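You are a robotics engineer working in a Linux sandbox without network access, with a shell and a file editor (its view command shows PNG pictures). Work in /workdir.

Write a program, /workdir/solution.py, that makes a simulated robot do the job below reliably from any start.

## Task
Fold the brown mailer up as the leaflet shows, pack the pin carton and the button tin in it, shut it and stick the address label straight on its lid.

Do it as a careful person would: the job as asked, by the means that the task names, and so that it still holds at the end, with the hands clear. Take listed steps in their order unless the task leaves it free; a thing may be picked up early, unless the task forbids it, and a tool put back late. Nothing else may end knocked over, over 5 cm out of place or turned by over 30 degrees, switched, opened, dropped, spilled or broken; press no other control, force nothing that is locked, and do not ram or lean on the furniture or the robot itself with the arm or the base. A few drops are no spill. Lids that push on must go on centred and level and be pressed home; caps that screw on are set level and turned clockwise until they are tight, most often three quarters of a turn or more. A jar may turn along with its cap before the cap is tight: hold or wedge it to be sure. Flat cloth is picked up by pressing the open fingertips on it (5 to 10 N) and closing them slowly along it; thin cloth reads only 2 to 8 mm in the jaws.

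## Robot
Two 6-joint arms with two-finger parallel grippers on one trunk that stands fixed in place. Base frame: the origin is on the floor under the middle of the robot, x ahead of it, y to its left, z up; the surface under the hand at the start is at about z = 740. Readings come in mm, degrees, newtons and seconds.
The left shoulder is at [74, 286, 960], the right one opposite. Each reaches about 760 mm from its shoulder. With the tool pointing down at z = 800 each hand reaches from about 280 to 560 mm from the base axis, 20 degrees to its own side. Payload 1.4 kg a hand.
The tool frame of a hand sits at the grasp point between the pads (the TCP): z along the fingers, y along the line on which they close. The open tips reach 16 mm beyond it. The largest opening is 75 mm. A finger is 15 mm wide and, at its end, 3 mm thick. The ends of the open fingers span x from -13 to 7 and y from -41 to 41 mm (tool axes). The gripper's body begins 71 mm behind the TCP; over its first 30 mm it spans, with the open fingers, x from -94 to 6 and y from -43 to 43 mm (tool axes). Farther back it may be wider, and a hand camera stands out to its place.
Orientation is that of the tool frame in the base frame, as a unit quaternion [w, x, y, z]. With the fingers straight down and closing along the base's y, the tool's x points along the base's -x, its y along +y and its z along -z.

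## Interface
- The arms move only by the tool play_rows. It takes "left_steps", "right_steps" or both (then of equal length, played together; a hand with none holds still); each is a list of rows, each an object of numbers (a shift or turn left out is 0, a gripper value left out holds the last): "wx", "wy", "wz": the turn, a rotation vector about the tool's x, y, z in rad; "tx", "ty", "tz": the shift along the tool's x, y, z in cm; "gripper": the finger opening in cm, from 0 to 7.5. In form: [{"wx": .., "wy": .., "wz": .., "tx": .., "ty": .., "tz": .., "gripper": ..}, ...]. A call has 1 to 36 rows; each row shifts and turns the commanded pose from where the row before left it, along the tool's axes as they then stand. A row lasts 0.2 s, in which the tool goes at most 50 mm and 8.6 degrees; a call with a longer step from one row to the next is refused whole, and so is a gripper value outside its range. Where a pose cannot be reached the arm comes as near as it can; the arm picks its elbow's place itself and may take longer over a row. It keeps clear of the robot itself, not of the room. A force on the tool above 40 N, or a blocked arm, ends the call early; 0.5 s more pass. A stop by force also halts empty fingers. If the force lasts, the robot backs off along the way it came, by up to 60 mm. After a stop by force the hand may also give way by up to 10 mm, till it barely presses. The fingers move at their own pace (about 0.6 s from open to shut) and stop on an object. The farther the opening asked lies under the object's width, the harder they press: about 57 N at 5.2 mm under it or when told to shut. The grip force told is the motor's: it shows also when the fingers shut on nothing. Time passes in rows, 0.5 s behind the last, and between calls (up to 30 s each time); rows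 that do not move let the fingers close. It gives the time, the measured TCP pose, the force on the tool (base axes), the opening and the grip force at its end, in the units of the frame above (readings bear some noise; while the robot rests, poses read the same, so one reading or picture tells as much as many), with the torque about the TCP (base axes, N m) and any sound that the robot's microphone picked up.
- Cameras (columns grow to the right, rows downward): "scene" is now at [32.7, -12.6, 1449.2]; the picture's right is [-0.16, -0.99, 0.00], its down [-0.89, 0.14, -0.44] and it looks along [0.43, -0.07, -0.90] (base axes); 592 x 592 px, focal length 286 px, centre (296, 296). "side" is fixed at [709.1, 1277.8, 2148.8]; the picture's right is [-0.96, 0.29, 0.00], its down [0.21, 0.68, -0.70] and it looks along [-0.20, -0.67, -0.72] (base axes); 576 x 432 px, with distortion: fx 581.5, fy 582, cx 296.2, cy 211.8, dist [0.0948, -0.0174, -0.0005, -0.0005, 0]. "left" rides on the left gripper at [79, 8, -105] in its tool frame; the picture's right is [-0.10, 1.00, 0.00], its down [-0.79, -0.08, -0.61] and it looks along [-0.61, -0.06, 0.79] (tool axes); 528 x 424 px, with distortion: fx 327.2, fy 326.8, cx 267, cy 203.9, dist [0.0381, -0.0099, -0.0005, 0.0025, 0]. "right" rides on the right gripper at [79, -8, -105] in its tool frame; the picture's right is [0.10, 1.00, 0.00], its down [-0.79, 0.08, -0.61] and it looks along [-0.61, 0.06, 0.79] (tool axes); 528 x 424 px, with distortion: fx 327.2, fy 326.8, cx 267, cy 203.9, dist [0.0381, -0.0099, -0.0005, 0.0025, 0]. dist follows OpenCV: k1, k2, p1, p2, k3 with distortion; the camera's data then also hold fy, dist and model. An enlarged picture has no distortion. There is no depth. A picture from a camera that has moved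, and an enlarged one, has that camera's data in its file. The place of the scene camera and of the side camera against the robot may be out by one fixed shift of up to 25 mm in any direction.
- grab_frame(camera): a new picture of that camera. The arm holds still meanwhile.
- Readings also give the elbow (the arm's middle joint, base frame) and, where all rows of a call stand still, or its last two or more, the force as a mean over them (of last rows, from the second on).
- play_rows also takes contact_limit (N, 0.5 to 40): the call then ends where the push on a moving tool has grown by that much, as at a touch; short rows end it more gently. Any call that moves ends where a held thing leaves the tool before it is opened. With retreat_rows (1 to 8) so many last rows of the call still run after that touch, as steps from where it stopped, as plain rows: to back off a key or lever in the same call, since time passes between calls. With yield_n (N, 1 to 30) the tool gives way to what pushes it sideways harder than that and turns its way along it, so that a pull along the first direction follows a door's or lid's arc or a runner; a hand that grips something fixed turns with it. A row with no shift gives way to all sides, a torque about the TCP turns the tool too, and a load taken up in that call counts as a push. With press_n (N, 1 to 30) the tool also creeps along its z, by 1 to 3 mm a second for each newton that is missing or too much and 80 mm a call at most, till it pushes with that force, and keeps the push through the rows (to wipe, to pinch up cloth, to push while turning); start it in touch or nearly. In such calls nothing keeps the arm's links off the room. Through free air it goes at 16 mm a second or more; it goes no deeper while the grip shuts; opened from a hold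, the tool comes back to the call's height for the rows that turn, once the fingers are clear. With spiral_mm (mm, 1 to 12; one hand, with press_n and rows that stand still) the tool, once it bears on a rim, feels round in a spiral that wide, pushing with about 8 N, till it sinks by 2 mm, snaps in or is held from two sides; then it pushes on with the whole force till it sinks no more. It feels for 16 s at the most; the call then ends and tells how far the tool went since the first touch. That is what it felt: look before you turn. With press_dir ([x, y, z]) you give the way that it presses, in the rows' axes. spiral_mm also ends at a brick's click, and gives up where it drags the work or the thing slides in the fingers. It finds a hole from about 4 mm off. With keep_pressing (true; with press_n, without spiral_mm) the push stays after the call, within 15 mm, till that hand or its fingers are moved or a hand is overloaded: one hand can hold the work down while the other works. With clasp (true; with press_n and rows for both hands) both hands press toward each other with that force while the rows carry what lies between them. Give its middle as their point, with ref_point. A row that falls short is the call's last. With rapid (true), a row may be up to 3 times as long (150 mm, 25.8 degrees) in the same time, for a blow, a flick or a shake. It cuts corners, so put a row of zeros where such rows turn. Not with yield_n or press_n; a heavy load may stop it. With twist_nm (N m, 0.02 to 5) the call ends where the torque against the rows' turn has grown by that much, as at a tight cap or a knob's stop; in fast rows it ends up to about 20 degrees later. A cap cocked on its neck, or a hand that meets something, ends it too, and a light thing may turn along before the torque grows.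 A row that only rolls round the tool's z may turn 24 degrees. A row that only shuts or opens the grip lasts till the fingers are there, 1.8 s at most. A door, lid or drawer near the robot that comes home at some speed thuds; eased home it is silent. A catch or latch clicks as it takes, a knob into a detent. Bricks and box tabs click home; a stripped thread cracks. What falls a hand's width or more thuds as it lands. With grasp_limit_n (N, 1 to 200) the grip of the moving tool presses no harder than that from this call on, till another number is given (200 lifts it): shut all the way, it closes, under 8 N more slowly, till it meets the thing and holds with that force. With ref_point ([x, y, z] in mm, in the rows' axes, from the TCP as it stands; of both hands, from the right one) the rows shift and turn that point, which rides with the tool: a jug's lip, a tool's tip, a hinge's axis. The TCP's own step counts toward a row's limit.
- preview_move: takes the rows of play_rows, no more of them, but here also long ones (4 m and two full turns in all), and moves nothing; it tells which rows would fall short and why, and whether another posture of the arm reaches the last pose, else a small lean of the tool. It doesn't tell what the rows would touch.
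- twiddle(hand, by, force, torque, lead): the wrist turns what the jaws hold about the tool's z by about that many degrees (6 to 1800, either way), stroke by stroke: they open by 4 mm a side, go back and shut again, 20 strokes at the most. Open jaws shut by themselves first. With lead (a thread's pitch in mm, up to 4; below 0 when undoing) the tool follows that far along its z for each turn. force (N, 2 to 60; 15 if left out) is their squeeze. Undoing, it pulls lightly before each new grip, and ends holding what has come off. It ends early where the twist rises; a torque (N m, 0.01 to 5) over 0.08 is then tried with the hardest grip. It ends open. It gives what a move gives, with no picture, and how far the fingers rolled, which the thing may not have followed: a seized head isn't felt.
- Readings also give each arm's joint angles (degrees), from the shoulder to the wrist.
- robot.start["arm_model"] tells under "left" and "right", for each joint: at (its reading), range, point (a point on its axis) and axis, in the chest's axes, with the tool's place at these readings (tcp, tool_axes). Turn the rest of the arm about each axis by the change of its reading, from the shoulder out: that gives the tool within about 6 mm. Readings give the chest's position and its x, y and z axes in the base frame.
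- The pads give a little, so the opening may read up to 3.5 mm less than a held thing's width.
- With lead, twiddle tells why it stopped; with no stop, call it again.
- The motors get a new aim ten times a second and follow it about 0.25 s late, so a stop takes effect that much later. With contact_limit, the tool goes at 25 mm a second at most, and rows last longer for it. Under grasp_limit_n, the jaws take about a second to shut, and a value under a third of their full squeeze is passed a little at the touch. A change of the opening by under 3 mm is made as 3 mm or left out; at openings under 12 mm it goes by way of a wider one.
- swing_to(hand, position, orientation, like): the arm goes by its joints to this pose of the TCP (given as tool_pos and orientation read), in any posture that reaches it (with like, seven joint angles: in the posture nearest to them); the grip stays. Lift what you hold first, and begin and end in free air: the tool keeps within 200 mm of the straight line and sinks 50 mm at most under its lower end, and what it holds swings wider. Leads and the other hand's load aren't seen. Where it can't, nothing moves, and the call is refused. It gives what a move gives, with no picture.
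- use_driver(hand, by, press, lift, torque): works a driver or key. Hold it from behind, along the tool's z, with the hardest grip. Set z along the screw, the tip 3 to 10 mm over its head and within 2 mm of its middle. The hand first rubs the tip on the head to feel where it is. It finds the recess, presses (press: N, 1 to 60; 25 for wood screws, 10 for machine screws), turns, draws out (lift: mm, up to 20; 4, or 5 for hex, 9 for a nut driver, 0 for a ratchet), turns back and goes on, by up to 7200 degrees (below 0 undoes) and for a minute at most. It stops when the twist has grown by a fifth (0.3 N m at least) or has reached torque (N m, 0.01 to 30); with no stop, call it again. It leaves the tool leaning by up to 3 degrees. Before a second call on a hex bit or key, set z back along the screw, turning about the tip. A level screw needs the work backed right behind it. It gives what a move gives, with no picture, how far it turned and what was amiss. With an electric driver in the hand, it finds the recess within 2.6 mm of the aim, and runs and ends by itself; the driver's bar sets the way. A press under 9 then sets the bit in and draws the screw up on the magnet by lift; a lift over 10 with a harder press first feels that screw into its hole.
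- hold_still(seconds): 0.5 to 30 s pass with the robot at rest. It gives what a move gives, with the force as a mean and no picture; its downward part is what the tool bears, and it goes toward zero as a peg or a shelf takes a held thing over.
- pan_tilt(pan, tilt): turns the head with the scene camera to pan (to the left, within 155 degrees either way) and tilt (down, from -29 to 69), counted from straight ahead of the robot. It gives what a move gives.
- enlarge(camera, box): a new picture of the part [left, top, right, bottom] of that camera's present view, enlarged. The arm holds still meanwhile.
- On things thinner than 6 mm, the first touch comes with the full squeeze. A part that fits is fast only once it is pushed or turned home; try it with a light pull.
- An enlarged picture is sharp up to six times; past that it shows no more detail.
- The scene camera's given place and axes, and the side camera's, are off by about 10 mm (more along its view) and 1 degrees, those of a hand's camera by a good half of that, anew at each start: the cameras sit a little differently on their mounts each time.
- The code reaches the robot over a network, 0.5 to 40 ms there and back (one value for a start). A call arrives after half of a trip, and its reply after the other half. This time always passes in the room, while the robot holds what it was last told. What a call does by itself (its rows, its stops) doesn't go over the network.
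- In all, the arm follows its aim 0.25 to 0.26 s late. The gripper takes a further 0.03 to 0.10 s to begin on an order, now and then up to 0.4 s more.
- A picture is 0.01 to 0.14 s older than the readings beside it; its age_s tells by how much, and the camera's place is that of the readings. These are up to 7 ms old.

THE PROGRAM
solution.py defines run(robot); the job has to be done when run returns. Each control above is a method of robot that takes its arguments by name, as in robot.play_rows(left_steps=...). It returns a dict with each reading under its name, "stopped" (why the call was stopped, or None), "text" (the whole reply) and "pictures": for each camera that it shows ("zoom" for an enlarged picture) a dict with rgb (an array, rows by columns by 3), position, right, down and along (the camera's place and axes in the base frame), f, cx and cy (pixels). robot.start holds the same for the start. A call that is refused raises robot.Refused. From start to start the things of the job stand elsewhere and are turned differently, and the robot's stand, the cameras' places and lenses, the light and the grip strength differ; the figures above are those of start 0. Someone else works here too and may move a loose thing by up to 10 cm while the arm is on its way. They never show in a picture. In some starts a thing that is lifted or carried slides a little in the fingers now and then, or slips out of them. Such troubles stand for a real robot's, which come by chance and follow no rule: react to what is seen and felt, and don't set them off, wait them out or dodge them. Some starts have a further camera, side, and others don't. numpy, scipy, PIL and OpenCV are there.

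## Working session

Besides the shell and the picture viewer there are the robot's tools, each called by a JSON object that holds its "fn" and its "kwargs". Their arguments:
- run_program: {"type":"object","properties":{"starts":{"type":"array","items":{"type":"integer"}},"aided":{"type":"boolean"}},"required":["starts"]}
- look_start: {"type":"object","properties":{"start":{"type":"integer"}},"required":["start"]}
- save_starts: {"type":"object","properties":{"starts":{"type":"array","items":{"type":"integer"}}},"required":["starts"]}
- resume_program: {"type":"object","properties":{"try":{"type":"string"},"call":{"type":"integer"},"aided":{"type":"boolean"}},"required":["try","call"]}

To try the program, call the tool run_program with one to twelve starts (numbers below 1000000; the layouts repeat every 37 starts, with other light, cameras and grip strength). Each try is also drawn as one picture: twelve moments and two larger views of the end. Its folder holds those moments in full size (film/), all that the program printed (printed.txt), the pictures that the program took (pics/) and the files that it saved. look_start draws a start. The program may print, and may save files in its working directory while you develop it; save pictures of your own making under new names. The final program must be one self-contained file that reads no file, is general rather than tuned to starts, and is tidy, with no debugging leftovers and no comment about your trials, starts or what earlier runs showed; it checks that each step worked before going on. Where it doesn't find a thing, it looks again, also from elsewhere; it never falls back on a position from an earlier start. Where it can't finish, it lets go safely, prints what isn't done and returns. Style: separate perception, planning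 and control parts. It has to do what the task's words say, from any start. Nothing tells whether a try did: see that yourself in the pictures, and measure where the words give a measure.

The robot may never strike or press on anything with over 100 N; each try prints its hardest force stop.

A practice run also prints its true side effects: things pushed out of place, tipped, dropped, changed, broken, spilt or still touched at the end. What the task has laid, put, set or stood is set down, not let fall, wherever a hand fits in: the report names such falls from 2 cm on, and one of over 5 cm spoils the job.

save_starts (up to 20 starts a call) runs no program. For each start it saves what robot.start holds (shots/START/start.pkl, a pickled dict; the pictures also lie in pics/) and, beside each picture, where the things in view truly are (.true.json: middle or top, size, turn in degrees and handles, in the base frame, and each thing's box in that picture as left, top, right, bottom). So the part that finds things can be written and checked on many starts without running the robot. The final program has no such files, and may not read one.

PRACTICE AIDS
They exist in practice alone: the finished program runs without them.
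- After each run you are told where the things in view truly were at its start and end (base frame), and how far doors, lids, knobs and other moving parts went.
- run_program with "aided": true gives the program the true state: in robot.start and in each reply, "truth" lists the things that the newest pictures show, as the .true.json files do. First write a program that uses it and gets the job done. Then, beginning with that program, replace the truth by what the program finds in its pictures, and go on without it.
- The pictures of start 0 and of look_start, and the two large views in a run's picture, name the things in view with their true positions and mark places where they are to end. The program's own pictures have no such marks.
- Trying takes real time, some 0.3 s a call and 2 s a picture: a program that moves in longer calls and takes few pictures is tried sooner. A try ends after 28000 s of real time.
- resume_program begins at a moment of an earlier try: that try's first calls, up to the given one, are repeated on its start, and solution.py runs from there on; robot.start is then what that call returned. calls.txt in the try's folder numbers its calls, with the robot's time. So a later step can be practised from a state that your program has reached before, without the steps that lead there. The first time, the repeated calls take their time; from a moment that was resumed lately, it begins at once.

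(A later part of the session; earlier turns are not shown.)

```bash
cd /workdir && cat src/d_plan.py
```

```text
# =========================================================================== planning: room and reach

Step = namedtuple("Step", "pose opening pace wait squeeze force foot exact shape",
                  defaults=(15, 0, 200, None, TIP, False, None))
Step.__doc__ = """A tool pose, reached at pace (mm a row) and kept for wait (s).

The tool exerts force with its point foot; shape is the mailer as it then is.
"""
Plan = namedtuple("Plan", "arm stroke helper hold")
Option = namedtuple("Option", "arm stroke balls score")
Lead = namedtuple("Lead", "arm spot poses balls merit")


class Stroke:
    """What one hand does, against the mailer's base: it comes to the first step, works, and leaves."""

    def __init__(self, work, leave, footing=(), touches=(), merit=0):
        self.work, self.leave, self.touches, self.merit = work, leave, touches, merit
        self.steps = work + leave
        self.footing = np.reshape(footing, (-1, 3))
        self.poses = np.array([step.pose for step in self.steps])
        self.openings = np.array([step.opening for step in self.steps], float)
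        self.forces = np.array([0 if step.force is None else norm(step.force) for step in self.steps])

    @cached_property
    def swept(self):
        """Points above the table through which the mailer's corners go."""
        corners = np.reshape([step.shape.own_corners for step in self.work if step.shape], (-1, 3))
        return corners[corners[:, 2] > 20]

    def room(self, balls, mailer):
        """Least room between an arm's balls at each step and those panels that they are not to touch."""
        shapes, least, touched = [step.shape or mailer for step in self.steps], 500, among(self.touches)
        for shape in set(shapes):
            room = shape.distances(balls[[each is shape for each in shapes]]) - Arm.RADII[:balls.shape[1]]
            room[touched | shape.flat, :, Arm.FINGERS] = least
            least = min(least, room.min())
        return least


def roomy(strokes, mailer, least=2):
    """Those strokes in which the hand keeps clear of the mailer; more room is a merit."""
    kept = []
    for stroke in strokes:
        room = stroke.room(Arm.hand_balls(stroke.poses, stroke.openings), mailer)
        if room >= least:
            stroke.merit += 2 * min(room, 10) + min(room, 22)
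            kept.append(stroke)
    return kept


def clearance(balls, solids):
    """For each row of an arm's balls, the room between them and the nearest solid."""
    return np.min([(solid.distance(balls) - Arm.RADII).min(1) for solid in solids], 0)


def apart(balls, others, part=Arm.WHOLE):
    """For each row of an arm's balls, the room between them and the other arm."""
    balls, others, radii = balls[..., part, :], others[..., part, :], Arm.RADII[part]
    squares = (balls ** 2).sum(-1)[..., None] + (others ** 2).sum(-1)[..., None, :] - 2 * balls @ others.swapaxes(-1, -2)
    return (np.sqrt(np.abs(squares)) - radii[:, None] - radii).min((-1, -2))


def height(balls, part):
    return (balls[:, part, 2] - Arm.RADII[part]).min(1) - TABLE


def sweep(arm, start, end, mm=40, degrees=7):
    """Rows of a straight move in joint space."""
    T = linkage(np.linspace(start, end, 21), arm.side)[0]
    far, angle = gap(T[:-1], T[1:])
    count = int(max(1, np.ceil(20 * max(far.max() / mm, angle.max() / degrees))))
    return np.linspace(start, end, count + 1)[1:]


def open_route(lengths, is_open):
    """The legs of the shortest route from node 0 to node 1; only legs that come into question are tested."""
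    tested = set()
    for _ in range(600):
        cost, before = dijkstra(lengths, indices=1, return_predecessors=True)
        if not np.isfinite(cost[0]):
            break
        legs = [(0, before[0])]
        while legs[-1][1] != 1:
            legs.append((legs[-1][1], before[legs[-1][1]]))
        for a, b in legs:
            if (a, b) not in tested and not is_open(a, b):
                lengths[a, b] = lengths[b, a] = 0
                break
            tested.add((a, b))
        else:
            return legs
    return None


class Planner:
    """Chooses hands, strokes, ways through free air, and places for the mailer."""

    HANDY = np.array([430, 0, -90])  # the place of the mailer that suits both hands best

    def __init__(self, world, arms):
        self.world, self.arms = world, arms
        self.random = np.random.default_rng(0)
        self.busy = set()  # the arms that hold or press on something
        self.whim = 0  # how much merit may be given up for doing a thing in another way

    def other(self, arm):
        return next(each for each in self.arms if each is not arm)

    def room(self, balls, spare=(), force=0):
        """Room of an arm's balls from the robot's body, from the arm itself and from the things beside the mailer.

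        For each newton of force the arm is aimed a millimetre off, and the robot keeps that aim clear of its body.
        """
        things = [solid for name, solid in self.world.things.items() if name not in spare]
        own = norm(balls[:, Arm.HAND, None] - balls[:, None, Arm.UPPER]) - Arm.RADII[Arm.HAND, None] - 66
        return np.min([clearance(balls, things) - 6, clearance(balls, BODY) - 3 - force, own.min((1, 2))], 0)

    def path(self, arm, goal, opening, load=None):
        """Rows that take an arm through free air to the joint readings goal; load holds points of what it carries."""
        others, mailer = self.other(arm).standing, self.world.mailer

        def room(rows):
            balls = arm.balls(rows, opening)
            rooms = [self.room(balls), apart(balls, others) - 10, height(balls, Arm.WHOLE)]
            if mailer:
                rooms.append(clearance(balls, [mailer]))
            if load is not None:
                carried = np.array([apply(T, load) for T in arm.pose_at(rows)])
                rooms += [solid.distance(carried).min(1) for solid in (mailer, *self.world.things.values())]
            return np.array(rooms), balls[:, 0]

        ends, tips = room(np.array([arm.aim, goal]))
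        if ends[1, 1] < 0:
            raise Trouble(f"the {self.other(arm).hand} arm is in the way")

        def free(rows, least):
            left, tip = room(rows)
            return (left >= np.minimum(least, (ends[:, None] - 3 + 0.1 * norm(tip[:, None] - tips)).min(2))).all(0)

        if free(sweep(arm, arm.aim, goal, 15, 5), 25).all():
            return sweep(arm, arm.aim, goal)
        for least, count in ((25, 40), (18, 150), (10, 300)):
            stations = self.stations(arm, goal, count)
            nodes = np.vstack([arm.aim, goal, stations[free(stations, least)]])
            lengths = norm((nodes[:, None] - nodes) * [3, 3, 3, 1.5, 1.5, 1]) ** 1.15 + 0.2
            route = open_route(lengths, lambda a, b: free(sweep(arm, nodes[a], nodes[b], 15, 5), least).all())
            if route:
                return np.vstack([sweep(arm, nodes[a], nodes[b]) for a, b in route])
        raise Trouble(f"no free way for the {arm.hand} arm")

    def stations(self, arm, goal, count):
        """Postures by way of which an arm may go to goal."""
        ends = np.array([arm.aim, goal])
        between_ends = arm.aim + self.random.uniform(0, 1, (count, 1)) * (goal - arm.aim)
        raised = frame(self.random.uniform([-130, -150, 0], [100, 150, 220], (count, 3))) @ arm.pose_at(between_ends)
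        withdrawn = [frame(up * EZ) @ T @ frame(-back * EZ) for T in arm.pose_at(ends)
                     for up, back in ((40, 0), (100, 0), (180, 0), (0, 50), (0, 110), (70, 70))]
        rows, slack = arm.reach(np.vstack([raised, withdrawn]))
        nearby = (ends + self.random.normal(0, 0.25, (count // 2, 2, 6))).reshape(-1, 6)
        return np.vstack([rows[slack > 3], np.clip(nearby, LOW + 0.06, HIGH - 0.06), self.parked(arm)])

    @staticmethod
    def parked(arm):
        return arm.reach(frame([250, 440 * arm.side, 1010], attitude(15 * arm.side)))[0]

    def outlooks(self, arm, point, attitudes, distances):
        """Those postures in free air from which an arm's camera sees a point, and the way from the point to the camera."""
        poses = np.array([looking_at(point, R, distance) for R in attitudes for distance in distances])
        rows, slack = arm.reach(poses)
        balls, mailer = arm.balls(rows, 75), self.world.mailer
        room = np.minimum(self.room(balls), height(balls, Arm.WHOLE) - 70)
        if mailer:
            room = np.minimum(room, clearance(balls, [mailer]))
        if self.other(arm) in self.busy:
            room = np.minimum(room, apart(balls, self.other(arm).standing) - 10)
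        free = (slack > 5) & (room > 35)
        if not free.any():
            raise Trouble(f"the {arm.hand} camera cannot be brought to look")
        return rows[free], (poses[free] @ arm.mount)[:, :3, 3] - point

    def vantage(self, arm, aside=0):
        """The posture in which an arm's camera overlooks the mailer from the arm's own side."""
        corners = self.world.mailer.corners if self.world.mailer else np.array([[450, 0, TABLE]])
        middle = (corners.min(0) + corners.max(0)) / 2 - np.ptp(corners[:, 2]) / 8 * EZ
        attitudes = [attitude(-arm.side * heading, pitch) for heading in range(0, 111, 10) for pitch in range(5, 46, 5)]
        rows, ways = self.outlooks(arm, middle, attitudes, (360, 410, 460, 510))
        return rows[norm(ways - turn(EZ, -arm.side * (65 + aside)) @ [-330, 0, 350]).argmin()]

    def close_looks(self, arm, point, distances):
        """Postures from which an arm's camera sees a point, and for each how many degrees it looks off the vertical."""
        attitudes = [attitude(bearing(point - arm.shoulder) + heading, pitch, roll)
                     for heading, pitch, roll in product(range(-100, 101, 20), range(-36, 37, 12), range(-30, 31, 15))]
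        rows, ways = self.outlooks(arm, point, attitudes, distances)
        return rows, np.degrees(np.arccos(unit(ways)[:, 2]))

    def looks_down(self, arm, point, distances):
        """Two unlike postures from which an arm's camera sees a point from nearly straight above."""
        rows, slants = self.close_looks(arm, point, distances)
        first = rows[(slants + 4 * norm(rows - arm.aim)).argmin()]
        return first, rows[(slants - 12 * norm(rows - first)).argmin()]

    def round_trip(self, arm, point, count):
        """Postures as unlike each other as may be, from which an arm's camera sees a point."""
        rows, slants = self.close_looks(arm, point, (280, 380))
        chosen, rows = [rows[slants.argmin()]], rows[slants < 56]
        while len(chosen) < count:
            chosen.append(rows[norm(rows[:, None] - chosen).min(1).argmax()])
        trip, chosen = [chosen[0]], chosen[1:] + [self.vantage(arm)]
        while chosen:
            trip.append(chosen.pop(norm(chosen - trip[-1]).argmin()))
        return trip

    @staticmethod
    def slack(arm, stroke, bases):
        """Degrees that an arm keeps from its limits in a stroke, for each frame of the mailer's base."""
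        rows, slack = arm.reach(bases[:, None] @ stroke.poses, exact=False)
        jumps = np.abs(np.diff(rows, axis=1)).max((1, 2)) > 1.3
        return np.where(jumps, -1, slack.min(1))

    def try_stroke(self, arm, stroke, base, margin, spare=()):
        """The arm's balls through a stroke, or None if it would run into something."""
        if (self.world.on_table(apply(base, stroke.footing)) < 8 + margin).any():
            return None
        solids = BODY + [solid for name, solid in self.world.things.items() if name not in ITEMS]
        if any((solid.distance(apply(base, stroke.swept)) < 10).any() for solid in solids):
            return None
        balls = arm.balls(arm.reach(base @ stroke.poses, exact=False)[0], stroke.openings)
        if self.room(balls, spare, stroke.forces).min() < 6 + margin or height(balls, Arm.BEHIND_FINGERS).min() < 3:
            return None
        if height(balls, Arm.WHOLE).min() < -5:
            return None
        return balls if stroke.room(apply(inverse(base), balls), self.world.mailer) >= 1 else None

    def choose(self, strokes, holds, bases, margin=0, spare=(), arms=None):
        """The first of the bases at which one of the strokes can be done, and the best plan for it there.

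        The other hand does one of the holds meanwhile, unless that is None.
        """
        def ranked(options, arms=None):
            pairs = list(product(arms or self.arms, options))
            slack = np.array([self.slack(arm, stroke, bases) for arm, stroke in pairs]).reshape(-1, len(bases))
            merit = np.array([stroke.merit + self.random.uniform(0, self.whim) for _, stroke in pairs])[:, None]
            return pairs, np.where(slack > 2.5 + margin / 4, np.minimum(slack, 20) + merit, -np.inf)

        def fitting(pairs, scores, base):
            for i in np.argsort(-scores)[:np.isfinite(scores).sum()]:
                balls = self.try_stroke(*pairs[i], base, margin, spare)
                if balls is not None:
                    yield Option(*pairs[i], balls, scores[i])

        if not strokes or holds == []:
            return None, None
        pairs, scores = ranked(strokes, arms)
        indices = np.flatnonzero(np.isfinite(scores).any(0))
        bases, scores = bases[indices], scores[:, indices]
        helping, help_scores = ranked(holds) if holds and len(bases) else (None, None)
        for k, base in enumerate(bases):
            workers = list(islice(fitting(pairs, scores[:, k], base), 24 if holds else 1))
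            if workers and not holds:
                return indices[k], Plan(workers[0].arm, workers[0].stroke, None, None)
            plan = workers and self.team(workers, list(fitting(helping, help_scores[:, k], base)), 18 + margin / 2)
            if plan:
                return indices[k], plan
        return None, None

    @staticmethod
    def team(workers, helpers, least):
        """The best plan in which a working and a holding arm keep at least so far apart."""
        best, most = None, -np.inf
        held = np.reshape([each.balls[len(each.stroke.work) - 1] for each in helpers], (-1, 1, len(Arm.RADII), 3))
        for worker in workers:
            others = np.flatnonzero([each.arm is not worker.arm for each in helpers])
            for i, rough in zip(others, apart(worker.balls[::2], held[others], Arm.FEW).min(1)):
                score = worker.score + helpers[i].score
                if rough > least and score + min(rough, 40) > most:
                    room = apart(worker.balls, held[i]).min()
                    if room > least and score + min(room, 40) > most:
                        best, most = Plan(*worker[:2], *helpers[i][:2]), score + min(room, 40)
        return best

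    def here(self, strokes, holds=None, **options):
        return self.choose(strokes, holds, self.world.mailer.base[None], **options)[1]

    def slides(self):
        """Places to which the mailer can be slid, what it costs to get there, and the place before each."""
        mailer = self.world.mailer
        axes = [np.arange(250, 620, 20), np.arange(-320, 380, 20), np.arange(0, 360, 10.0)]
        places = np.stack(np.meshgrid(*axes, indexing="ij"), -1)
        index = np.arange(places.size // 3).reshape(places.shape[:3])
        places = places.reshape(-1, 3)
        start = (norm((places - mailer.place)[:, :2]) + abs(wrap(places[:, 2] - mailer.place[2]))).argmin()

        cell, corner = 4, np.array([-100, -800, 0])
        floor = np.stack(np.meshgrid(np.arange(300), np.arange(400), 0, indexing="ij"), -1)[:, :, 0] * cell + corner
        floor = floor + (TABLE + 5) * EZ
        free = np.min([solid.distance(floor) for solid in self.world.things.values()] + [norm(floor[..., :2]) - 60], 0)
        rim = np.vstack([apply(mailer.folded(name), np.vstack([hull, along_outline(hull, 30, 10)[0]]))
                         for name, hull in HULLS.items()])
        turned = rim @ turn(EZ, axes[2]).transpose(0, 2, 1)
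        spots = (places[::len(axes[2]), None, None, :2] + turned[..., :2]).reshape(len(places), -1, 2)
        cells = np.clip(np.round((spots - corner[:2]) / cell).astype(int), 0, [299, 399])
        room = free[cells[..., 0], cells[..., 1]].min(1)
        room = np.minimum(room, np.where(rim[:, 2] > 25, spots[..., 0] - 165, 500).min(1))
        support = np.minimum(self.world.on_table(places), self.world.on_table(spots.mean(1))) - 35
        room = np.minimum(room, support)
        toll = 1 + (np.maximum(30 - room, 0) / 8) ** 2 + 20 * np.maximum(4 - room, 0)

        sources, targets, costs = [], [], []
        for dx, dy, dyaw in product((-1, 0, 1), repeat=3):
            a = index[max(0, -dx):len(axes[0]) - max(0, dx), max(0, -dy):len(axes[1]) - max(0, dy)].ravel()
            b = np.roll(index, (-dx, -dy, -dyaw), (0, 1, 2)).ravel()[a]
            sources.append(a), targets.append(b)
            costs.append(norm(np.array([20 * dx, 20 * dy, 20 * dyaw])) * (toll[a] + toll[b]) / 2)
        graph = coo_matrix((np.concatenate(costs), (np.concatenate(sources), np.concatenate(targets))))
        cost, before = dijkstra(graph.tocsr(), indices=start, return_predecessors=True)
        corners = level_frame(places, 0)[:, :2] @ np.c_[HULLS["base"], np.ones(4)].T
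        steady = self.world.on_table(corners.transpose(0, 2, 1)).min(1) > 0
        return places, np.where(steady & (room > 10), cost, np.inf), before

    def route(self, strokes, holds=None, away=0, **options):
        """Places through which the mailer is slid, at least so far away, to where one of the strokes can be done."""
        places, cost, before = self.slides()
        cost = cost + 2 * np.hypot(norm(places[:, :2] - self.HANDY[:2]), 6 * wrap(places[:, 2] - self.HANDY[2]))
        cost[(norm((places - self.world.mailer.place)[:, :2]) < away) & (abs(wrap(places[:, 2] - self.world.mailer.place[2])) < away / 4)] = np.inf
        order = np.argsort(cost)[:min(3000, np.isfinite(cost).sum())]
        for margin, first in product((12, 4), range(0, len(order), 200)):
            chunk = order[first:first + 200]
            found, _ = self.choose(strokes, holds, level_frame(places[chunk], TABLE + CARD / 2), margin, **options)
            if found is not None:
                nodes = [chunk[found]]
                while before[nodes[-1]] >= 0:
                    nodes.append(before[nodes[-1]])
                route = np.vstack([self.world.mailer.place, places[nodes[-2::-1] or nodes]])
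                route[:, 2] = np.unwrap(route[:, 2], period=360)
                route[1:-1] = (route[:-2] + 2 * route[1:-1] + route[2:]) / 4
                return route
        return None

    def leads(self, arm, bases):
        """Ways in which a hand's shut fingertips can stay on a spot of the mailer while that goes through some frames.

        Fingers that are pushed at the wrong slant dig in like a chisel, so they have to yield upward all the way.
        """
        (mailer, spots), leads, back = firm_spots(self.world.mailer), [], np.linalg.inv(bases)[:, None]
        for spot, aside, pitch, roll in product(spots, (0, -35, 35, -70, 70), (7, 21, 34), (0, -22, 22)):
            points = bases[:, :3] @ np.r_[spot, 1]
            poses = tool_at(points, attitude(bearing(points - arm.shoulder) + aside, pitch, roll), lowest_corner(pitch))
            rows, slack = arm.reach(poses, exact=False)
            softness = arm.softness(rows, unit(np.gradient(points, axis=0)))
            count = leading((self.world.on_table(points) > 20) & (slack > 6) & (softness > 0.33))
            for above in (frame(4 * EZ) @ poses, hovering(poses)):
                if count > 1:
                    lifted, slack = arm.reach(above[:count], exact=False)
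                    balls = arm.balls(lifted, 0)
                    against = (back[:count, :, :3, :3] @ balls[..., None])[..., 0] + back[:count, :, :3, 3]
                    free = (mailer.distances(against) - Arm.RADII)[~mailer.flat].min((0, 2), initial=50) > 8
                    count = leading(free & (slack > 6) & (self.room(balls, force=12) > 8) & (height(balls, Arm.BEHIND_FINGERS) > 30))
            if count > 1:
                merit = min(softness[:count].min(), 1) + self.random.uniform(0, self.whim / 5)
                leads.append(Lead(arm, spot, poses[:count], arm.balls(rows[:count], 0), merit))
        return leads

    def tow(self, route):
        """How one hand leads the mailer as far as it can along a route, and where that ends."""
        bases, best, score = level_frame(route, TABLE + CARD / 2), (None, None), 2
        for arm, grip in product(self.arms, handles(self.world.mailer)):
            slack = self.slack(arm, grip, bases)
            count = leading([self.try_stroke(arm, grip, base, 0) is not None for base in bases[:leading(slack > 3)]])
            if count > 1 and count + min(slack[:count].min(), 20) / 40 > score:
                score = count + min(slack[:count].min(), 20) / 40
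                best = Plan(arm, towing(grip, inverse(bases[0]) @ bases[:count]), None, None), route[count - 1]
        return best

    def drag(self, route):
        """How both hands slide the mailer as far as they can along a route, as a stroke for each, and where that ends."""
        def worth(pair, count):
            return count + min(norm(pair[0].spot - pair[1].spot), 300) / 80 + pair[0].merit + pair[1].merit

        bases, best, score = level_frame(route, TABLE + CARD / 2), None, 0
        pairs = [(pair, min(len(lead.poses) for lead in pair)) for pair in product(*(self.leads(arm, bases) for arm in self.arms))
                 if norm(pair[0].spot - pair[1].spot) > 115]
        for pair, most in sorted(pairs, key=lambda each: -worth(*each)):
            if worth(pair, most) + 0.5 <= score:
                break
            room = apart(pair[0].balls[:most], pair[1].balls[:most])
            count = leading(room > 35 + self.whim)
            if count > 1 and worth(pair, count) + min(room[:count].min() / 200, 0.5) > score:
                best, score = (pair, count), worth(pair, count) + min(room[:count].min() / 200, 0.5)
        if best is None:
            raise Trouble("the mailer cannot be slid")
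        pair, count = best
        return {lead.arm: dragging(inverse(bases[0]) @ lead.poses[:count]) for lead in pair}, route[count - 1]

    def fetch(self, name):
        """A plan that slides an item to where it is easier to pick up, and the shift that it makes."""
        world, item = self.world, self.world.things[name]
        rim = apply(item.T, np.vstack([item.outline, along_outline(item.outline, 20)[0]]))

        def room(shift):
            points = rim + shift
            rooms = [solid.distance(points).min() for each, solid in world.things.items() if each != name]
            return min(rooms + [world.mailer.distance(points).min(), world.on_table(points.mean(0)) - 10])

        def cost(shift):
            far = norm((item.T[:3, 3] + shift - self.arms[0].shoulder)[:2])
            return abs(far - 390) + 0.3 * norm(shift) + 2 * max(0, 50 - room(shift))

        shifts = [length * turn(EZ, angle)[:, 0] for length in (40, 80, 120, 160) for angle in range(0, 360, 20)]
        for shift in sorted(shifts, key=cost):
            if all(room(shift * share) > min(12, room(0 * shift) - 1) for share in np.linspace(0.1, 1, 10)):
                plan = self.here(item_slides(world.mailer, item, shift), spare=[name])
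                if plan:
                    return plan, shift
        raise Trouble(f"the {name} is out of reach")
```

```bash
cd /workdir && sed -n 1,330p src/e_strokes.py
```

```text
# =========================================================================== planning: the strokes

# Where along its crease, and how far out, a flat flap has a free edge.
EDGES = {"front": list(product((-65, -35, 35, 65), [57.6])), "back": [(-102, 55.5), (102, 55.5)]}
# Where along its crease and how far out a raised flap can be pinched, with the hand's heading and pitch.
EAR_GRIPS = [(x, 38, heading, pitch) for x, heading in ((-124, 0), (124, 180)) for pitch in (46, 50, 53)]
GRIPS = {"front": [(x, 32 + pitch / 5, heading, pitch) for x, heading, pitch in product((-52, -30, 0, 30, 52), (0, 180), (0, 22, 35, 45))] + EAR_GRIPS,
         "back": list(product((-112, 112), [122], (0, 180), (10, 28, 45))),
         **dict.fromkeys(("innerL", "innerR"), list(product([0], [32], (0, 180), (0, 25, 45))))}


def sprung_back(degrees):
    """What a crease keeps of a fold at which it was held for some seconds."""
    return max(0, 0.62 * (degrees - 14))


def lowest_corner(pitch, y=0.0):
    """Point of a fingertip that touches first."""
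    return TIP + [np.clip(pitch, -6.5, 6.5), y, 0]


def over_flap(degrees, radius, x=0.0):
    """Point of a crease's frame that lies on the flap when it is folded that far."""
    return np.array([x, radius * cosd(degrees), radius * sind(degrees)])


def presses(mailer, within, force=18):
    """Ways to hold the mailer down with the fingertips; it turns the less the nearer to its middle they are."""
    spots = mirrored([(50, -15), (50, 15), (128, -25), (128, 0), (128, 25), (180, 0)]) + [(0, y) for y in (-70, 0, 80, 150)]
    blank, strokes = Mailer(mailer.place), []
    for (x, y), heading, pitch in product(spots, range(0, 360, 20), (8, 22, 36)):
        R, tip = attitude(heading, pitch), lowest_corner(pitch)
        if abs(x) < within and blank.distances(np.array([x, y, 0]))[mailer.flat].min() <= 0:
            def at(z, pace, back=0):
                return Step(tool_at(np.array([x, y, z]) - back * R[:, 2], R, tip), 0, pace, shape=mailer)
            above, on = at(25, 25, 50), at(1, 5)
            strokes.append(Stroke([above, at(14, 20), on, on._replace(force=-force * EZ, foot=tip)],
                                  [on, at(12, 8), above], [x, y, 0], (), -np.hypot(x, y) / 3))
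    return roomy(strokes, mailer, 6)


def side_grips(mailer, held=None):
    """Ways to hold the mailer by a finished side wall, in another shape if that is given."""
    strokes, held = [], held or mailer
    for (letter, x), heading, pitch in product((("L", -89.9), ("R", 89.9)), (90, -90), (0, 15, 28, 40)):
        if mailer.side_is_home(letter) and mailer["tuck"] < 25:
            R = attitude(heading, pitch)
            above, on = (tool_at(np.array([x, -10, 34]) - back * R[:, 2], R) for back in (85, 0))
            tipped = held.folded("base") @ on
            foot = apply(inverse(tipped), [93.3 * np.sign(held["heel"]), 0, 0])
            strokes.append(Stroke([Step(above, 36), Step(on, 36, exact=True), Step(on, 0, wait=0.2),
                                   Step(tipped, 0, force=-4 * EZ, foot=foot, shape=held)],
                                  [Step(on, 0), Step(on, 36, wait=0.2), Step(above, 36)], (), side_panels(letter), 10))
    return roomy(strokes, mailer)


def rim_presses(mailer):
    """Ways to hold the mailer down by the top of a side wall, clear of the lid's wings."""
    strokes = []
    for (letter, x), heading, pitch, lean in product((("L", -89), ("R", 89)), (90, -90), (0, 15, 30, 42), (17, 23)):
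        R = turn(EY, lean * np.sign(x)) @ attitude(heading, pitch)
        above, near, on = (Step(tool_at(np.array([x, -18, z]) - back * R[:, 2], R, lowest_corner(pitch)), 0)
                           for z, back in ((70, 60), (66, 0), (60, 0)))
        work = [above, near._replace(exact=True), on._replace(pace=3), on._replace(pace=5, force=-10 * EZ)]
        strokes.append(Stroke(work, [on._replace(pace=5), near, above], [x, -18, 0], side_panels(letter), -lean))
    return roomy(strokes, mailer.but(lid=60), 1)


def with_holds(mailer, strokes, within=150):
    """The strokes, and the ways in which the other hand can hold the mailer without meeting what they fold."""
    def room(step, shape):
        balls, moved = Arm.hand_balls(step.pose[None], step.opening)[0], gap(shape.frames, mailer.frames)[1] > 0.01
        return np.min(shape.distances(balls)[moved] - Arm.RADII[:len(balls)], initial=500)

    shapes = {step.shape for stroke in strokes[:1] for step in stroke.steps if step.shape}
    holds = side_grips(mailer) + presses(mailer, within)
    return strokes, [hold for hold in holds if all(room(hold.work[-1], shape) > 8 for shape in shapes)]


def firm_spots(mailer):
    """The mailer with its low sides pressed flat, and the points at which it can then be pressed on."""
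    low = [name for letter in "LR" if mailer.slope("inner" + letter) < 16 for name in side_panels(letter)[:3]]
    mailer = mailer.but(**dict.fromkeys(low, 0))
    half = [(62, 0), (122, 0), (182, 0), (115, -80), (115, 80), (45, -80), (45, 100), (100, 170), (40, 235)]
    spots = np.c_[mirrored(half), np.ones(2 * len(half))]
    return mailer, spots[mailer.distances(spots)[mailer.flat].min(0) < 2]


def hovering(poses):
    return frame(25 * EZ) @ poses @ frame(-50 * EZ)


def dragging(poses, force=9):
    """The stroke of one of two hands that slide the mailer; all but the last three steps of its leave are the slide."""
    def at(pose, pull=0):
        return Step(pose, 0, 5 + 6 * np.any(pull), force=force * (TABLE_FRICTION * pull - EZ), foot=lowest_corner(90))
    pulls = unit(np.gradient(poses[:, :3] @ np.r_[TIP, 1], axis=0))
    work = [Step(hovering(poses[0]), 0), Step(frame(14 * EZ) @ poses[0], 0, 20), Step(poses[0], 0, 5), at(poses[0])]
    slide = [at(pose, pull) for pose, pull in zip(poses, pulls)] + [at(poses[-1])]
    return Stroke(work, slide + [Step(frame(6 * EZ) @ poses[-1], 0, 8), Step(hovering(poses[-1]), 0, 25)])


def lid_holds(mailer):
    """Ways to hold the shut mailer under two fingertips."""
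    strokes = []
    for heading, pitch in product(range(0, 360, 20), (7, 22, 36)):
        above, near, on = (Step(tool_at(z * EZ, attitude(heading, pitch), lowest_corner(pitch)), 64, pace)
                           for z, pace in ((115, 15), (68, 15), (58, 4)))
        strokes.append(Stroke([above, near, on, on._replace(force=-7 * EZ)], [on, above], (), ["lid"]))
    return strokes


def handles(mailer):
    """Ways in which one hand can take hold of the mailer to move it."""
    if mailer["lid"] > 85:
        return lid_holds(mailer)
    return wall_holds(mailer, mailer.but(front=max(mailer["front"], 86))) if mailer["front"] > 60 else []


def towing(grip, moves):
    """The stroke of a hand that takes hold of the mailer and leads it through some moves."""
    held = grip.work[-1]._replace(pace=10)
    poses = moves @ held.pose
    if held.opening:
        pulls = TABLE_FRICTION * norm(held.force) * unit(np.gradient(poses[:, :3, 3], axis=0))
        tow = [held._replace(pose=pose, force=held.force + pull) for pose, pull in zip(poses, pulls)]
    else:
        tow = [held._replace(pose=frame(1.5 * EZ) @ pose, force=None) for pose in poses]
    return Stroke(grip.work + tow, [step._replace(pose=moves[-1] @ step.pose) for step in grip.leave])


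def lifts(mailer, name, tops=(58, 50, 42, 34)):
    """Ways to raise a low flap: one fingertip stands at its crease, the other takes its edge, and the hand rolls."""
    C, now = mailer.crease(name), max(mailer[name], 0)
    if name == "back":
        tops = [min(68, 74 - now)]  # with a low back wall the lid's weight would tip the mailer
    else:
        tops = [top for top in tops if sprung_back(now + top) > now + 3]
    strokes = []
    for (x, length), heading, pitch, top in product(EDGES[name], (0, 180), (0, 10, 18), tops):
        span, inner = length * cosd(now) + 2, -cosd(heading) / 2
        if name == "back" and x * inner > 0:
            x += np.sign(x) * 0.6 * now  # a finger widens upward, and must not meet the lid

        def at(roll, z, opening, y=-3):
            R = turn(EX, roll) @ attitude(heading, pitch)
            return C @ tool_at(np.array([x, y, z]), R, lowest_corner(pitch, inner * opening))

        def rolled(roll, press, squeeze, wait=0, share=1):
            return Step(at(roll, 1.4, span), span - 12, 6, wait, squeeze, -press * C[:3, :3] @ [0, 0.1, 1],
                        lowest_corner(pitch, inner * span * share), shape=mailer.but(**{name: now + roll + 3}))
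        wide, loose, kept = span + 9, min(75, span + 16), mailer.but(**{name: sprung_back(now + top + 4)})
        work = [Step(at(-2.8, 60, wide, -6), wide), Step(at(-2.8, 6, wide, -6), wide, 20, exact=True),
                Step(at(-2.8, 1, wide, -6), wide, 3), rolled(-2.8, 20, 14, 0, 0.7)._replace(opening=wide),
                rolled(-2.8, 20, 14, 0.6, 0.7), rolled(0, 18, 14), rolled(3, 17, 14), rolled(min(top - 5, 28), 17, 14),
                rolled((top + min(top, 28)) / 2, 17, 8), rolled(top, 16, 8, 7)]
        rest = max(0, kept[name] - now - 3)
        leave = [rolled(rest, 12, 8), rolled(rest, 4, 200, 0.6)._replace(opening=loose, pose=at(rest, 1.4, loose)),
                 Step(at(rest, 25, loose), loose, 8, shape=kept), Step(at(0, 75, loose), loose, 20, shape=kept)]
        if name == "back":  # a pat on the side wall, in case the mailer has tipped onto its lid
            leave += [Step(at(0, z, 0, -40), 0, pace, shape=kept) for z, pace in ((70, 20), (0, 9), (10, 4), (70, 20))]
        strokes.append(Stroke(work, leave, apply(C, [x, -3, 0]), hanging_on(name), top - pitch / 2))
    return roomy(strokes, mailer)


def front_folds(mailer, tops=(59, 52, 45)):
    """Ways to fold the half raised front wall over: upright fingers shut on it, and the hand rolls."""
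    C, strokes = mailer.crease("front"), []
    for x, heading, pitch, top in product((-60, -25, 25, 60), (0, 180), (0, 12, 24), tops):
        def at(roll, z, opening, y=0, **options):
            tip = lowest_corner(pitch, -cosd(heading) * opening / 2)
            return Step(C @ frame(x * EX, turn(EX, roll)) @ tool_at(np.array([0, y, z]), attitude(heading, pitch), tip), opening, **options)

        def rolled(roll, **options):
            press = np.interp(roll, [0, 45, 59], [1, 3, 7])
            return at(roll, 15, 0, force=-press * EZ, shape=mailer.but(front=90 + roll), **options)
        wide, kept = min(75, 58 * cosd(mailer["front"]) + 24), mailer.but(front=sprung_back(90 + top))
        work = [at(0, 75, wide, -10), at(0, 15, wide, -10, exact=True), at(0, 15, 0, pace=3, wait=0.4, shape=mailer.but(front=90)),
                rolled(top / 2), rolled(top, wait=9)]
        leave = [rolled(top / 2), rolled(0), at(0, 15, 34, -8, shape=kept, wait=0.4), at(0, 75, 34, -8, shape=kept)]
        strokes.append(Stroke(work, leave, apply(C, [x, -3, 0]), hanging_on("front"), 2 * top - pitch / 4))
    return roomy(strokes, mailer)


def pats(mailer):
    """Ways to set the base of a mailer that has tipped onto its lid down again."""
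    level, strokes = mailer.but(rear=0), []
    for x, heading, pitch in product((-175, 175), range(0, 360, 30), (8, 25)):
        high, low = (Step(tool_at(np.array([x, 12, z]), attitude(heading, pitch), lowest_corner(pitch)), 0, 8, shape=level) for z in (75, 0))
        strokes.append(Stroke([high, low._replace(wait=1.5)], [high], [x, 12, 0]))
    return roomy(strokes, mailer, 6)


def gripped(mailer, name):
    """The mailer once a flap is between shut fingers, which cannot lie as low as the flap can."""
    return mailer.but(**{name: mailer[name] + max(0, 33 - mailer.slope(name))})


def pinches(mailer, name, course, way_back, wait=0, press=0):
    """Ways to take a flap by its faces and to lead the mailer through the shapes of a course and of the way back."""
    first = gripped(mailer, name)
    under = 57 * sind(first[name] - mailer[name]) + np.interp(first.slope(name), [33, 70], [7, 12]) + 2 * abs(mailer["heel"])
    nearest = ((under + 3) * cosd(first.slope(name)) + 1 - first.crease(name)[2, 3]) / sind(first.slope(name))
    reach = 120 if any(abs(mailer[each]) > 15 for each in hanging_on(name)[1:] if "ear" in each) else 140
    strokes = []
    for x, radius, heading, pitch in (grip for grip in GRIPS[name] if abs(grip[0]) < reach):
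        radius = max(radius, nearest + 7 * sind(pitch))

        def at(shape, opening, back=0, **options):
            angle = shape[name]
            R = turn(EX, angle - 90) @ attitude(heading, pitch)
            spot = over_flap(angle, radius, x) + over_flap(angle + 90, max(0, opening / 2 - under)) - back * R[:, 2]
            return Step(shape.crease(name) @ tool_at(spot, R), opening, shape=shape, **options)
        work = [at(first, under + 16, 70)._replace(shape=mailer), at(first, under + 16, exact=True), at(first, 0, wait=0.2)]
        work += [at(shape, 0, force=-press * EZ if press else None) for shape in course]
        work[-1] = work[-1]._replace(wait=wait)
        if course[-1]["heel"]:
            work[-1] = work[-1]._replace(foot=apply(inverse(work[-1].pose), [93.3 * np.sign(course[-1]["heel"]), -54, 0]))
        leave = [at(shape, 0) for shape in way_back]
        leave += [leave[-1]._replace(opening=26, wait=0.2), leave[-1]._replace(opening=30, pose=leave[-1].pose @ frame(-70 * EZ))]
        strokes.append(Stroke(work, leave, (), hanging_on(name) if abs(x) > 90 else [name]))
    return roomy(strokes, mailer)


def wall_pushes(mailer, name, top):
    """Ways to push a lifted wall over with the shut fingertips; the back wall is at first pushed by a wing.

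    To stay upright a wall has to be pressed well past the angle at which its ears meet the side walls.
    """
    now, kept = mailer[name], min(max(sprung_back(top), mailer[name] + 6), 88)
    rising = np.r_[np.arange(now, min(top, 136), 14), [angle for angle in (137, 144) if angle < top], top]
    angles = np.r_[rising, np.arange(min(top - 12, 137), kept, -14), kept]
    shapes, C, last = [mailer.but(**{name: angle}) for angle in angles], mailer.crease(name), len(rising) - 1
    normals = np.array([C[:3, :3] @ over_flap(angle + 90, 1) for angle in angles])
    forces = np.outer(np.interp(angles, [134, 144, 152], [0, 11, 21]), -EZ)
    over, strokes = np.interp(angles, [92, 134], [0, 1]), []
    ends = (-40, 40) if name == "back" else (-68, -24, 24, 68)
    for end, heading, lean, twist in product(ends, range(0, 360, 15), (45, 58, 72), range(0, 360, 30)):
        start = np.array([110 * np.sign(end), 108] if name == "back" else [end, 47])
        spots = [apply(C, over_flap(angle, out, x)) for angle, (x, out) in
                 zip(angles, start + np.outer(over, [end, 47] - start))]
        R = attitude(heading, lean + over * (14 - lean)) @ turn(EZ, twist)
        if normals[0] @ R[0, :, 2] < -0.52:
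            continue
        depths = [sunk(tool_at(spot, each), shape, hanging_on(name), normal)
                  for spot, each, shape, normal in zip(spots, R, shapes, normals)]

        def at(i, off=0, back=0, **options):
            spot = spots[i] - (depths[i] + off) * normals[i] - back * R[i, :, 2]
            force = forces[i] + (angles[i] > now and not off) * normals[i] * 90 / norm(spots[i][1:] - C[1:3, 3])
            return Step(tool_at(spot, R[i]), 0, 10, force=force, shape=shapes[i], **options)
        if max(depths) < 17:
            work = [at(0, 8, 55), at(0, 8, exact=True)] + [at(i) for i in range(last)] + [at(last, wait=7)]
            leave = [at(i) for i in range(last + 1, len(angles) - 1)] + [at(-1, 8), at(-1, 14, 55)]
            strokes.append(Stroke(work, leave, apply(C, [end, 0, 0]), hanging_on(name), -max(depths)))
    return with_holds(mailer, roomy(strokes, mailer, 6), 200 if name == "back" else 150)


def sunk(pose, mailer, names, normal):
    """How far the shut fingers at a pose have to be drawn back against the normal to lie outside some panels."""
    balls, radii, panels = Arm.hand_balls(pose[None], 0)[0, Arm.FINGERS], Arm.RADII[Arm.FINGERS], among(names)
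    sides = mailer.planes[:-1, panels]
    under = (sides[..., :3] @ balls.T + sides[..., 3:]).max(0) < radii
    return np.max((balls - mailer.frames[panels, None, :3, 3]) @ normal + radii + CARD / 2, where=under, initial=0)


def wall_holds(mailer, held):
    """Ways to hold the mailer in a shape by a finished side wall, or else by its front wall."""
    kept = mailer.but(front=max(mailer["front"], 86))
    return side_grips(mailer, held) + pinches(mailer, "front", mailer.towards(held, 2), [kept], press=5)


def back_settings(mailer):
    """Ways to stand the back wall so that its ears lie low and its wings still let the inner walls pass."""
    upright = mailer.but(back=88 - mailer["lid"] / 2)
    return with_holds(mailer, pinches(mailer, "back", [upright], [upright], 2), 200)


def side_lifts(mailer, letter):
    """Ways to draw an outer wall up by its inner wall, which the other hand tips off the table."""
    outer, inner, far = "outer" + letter, "inner" + letter, "outer" + "LR".replace(letter, "")
    held = mailer.but(front=91, heel=8 if letter == "L" else -8, **{far: max(mailer[far], 8)})
    up, kept = (held.but(**{outer: angle, "top" + letter: min(held["top" + letter], 4), inner: 4}) for angle in (90, sprung_back(90)))
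    strokes = pinches(held, inner, gripped(held, inner).towards(up, 8), up.towards(kept, 3), 3)
    return strokes, wall_holds(mailer, held)


def pushes(mailer, name, top, spot, wait, arch=0, firm=0):
    """Ways to push a flap over with the shut fingertips at a spot (along its crease, out).

    Midway they rise by arch, and push by firm (N) harder than the crease's spring asks.
    """
    folded, kept = mailer.but(**{name: top}), mailer.but(**{name: sprung_back(top) - top / 14})
    shapes, last = [mailer] + mailer.towards(folded, 8) + folded.towards(kept, 3), 8
    creases, angles = np.array([shape.crease(name) for shape in shapes]), np.array([shape[name] for shape in shapes])
    normals = np.array([C[:3, :3] @ over_flap(angle + 90, 1) for C, angle in zip(creases, angles)])
    rests = [max(angles[0], sprung_back(angle)) for angle in np.maximum.accumulate(angles)]
    forces = normals * CREASE_SPRING * crease_length(name) * np.maximum(angles - rests, 0)[:, None] / spot[1]
    forces[:last] += normals[:last] * firm * np.interp(angles[:last], [0, 50, top], [0.6, 1, 0])[:, None]
    points = np.array([apply(C, over_flap(angle, spot[1], spot[0])) for C, angle in zip(creases, angles)])
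    points[:last, 2] += arch * np.interp(angles[:last], [0, 30, 60, 130], [0, 0.7, 1, 0])
    shares, strokes = (angles - angles[0]) / (top - angles[0]), []
    for heading, lean, swing, twist in product(range(0, 360, 18), (25, 40, 55), (0, 30, 55), range(0, 360, 40)):
        R = turn(creases[0, :3, 0], swing * shares) @ attitude(heading, lean) @ turn(EZ, twist)
        facing = np.einsum("nij,ni->nj", R, normals)

        def at(i, off=0, rise=0, **options):
            force, off = forces[i] * (not off), off + CARD / 2 + np.abs(facing[i]) @ [6.5, 3, 0]
            pose = tool_at(points[i] - off * normals[i] + rise * (EZ - R[i, :, 2]) / 2, R[i])
            return Step(pose, 0, force=force, shape=shapes[i], **options)
        if facing[0, 2] > -0.4 and facing[last, 2] > 0:
            work = [at(0, 20, 70), at(0, 20, exact=True)] + [at(i) for i in range(last)] + [at(last, wait=wait)]
            leave = [at(i) for i in range(last + 1, len(shapes) - 1)] + [at(-1, 7), at(-1, 9, 70)]
            strokes.append(Stroke(work, leave, (), hanging_on(name), top / 2 - swing / 10))
    return roomy(strokes, mailer, 6)


def ear_pushes(mailer, name):
    """Ways to turn an ear in, wholly or by half. Pushed high up, it would bend its wall in and jam on the card below."""
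    def low(step):
        balls, radii = Arm.hand_balls(step.pose[None], 0)[0, Arm.FINGERS], Arm.RADII[Arm.FINGERS]
        return (step.shape.distances(balls)[among([name])][0] > radii)[balls[:, 2] > 34].all()
    spot = (-12 * np.sign(mailer.crease(name)[2, 0]), 37)
    strokes = [stroke for top in (145, 90) if top > mailer[name] + 60 for stroke in pushes(mailer, name, top, spot, top / 24, 7)]
    return with_holds(mailer, [stroke for stroke in strokes
                               if all(low(step) for step in stroke.work if 5 < step.shape[name] < 50)])
```

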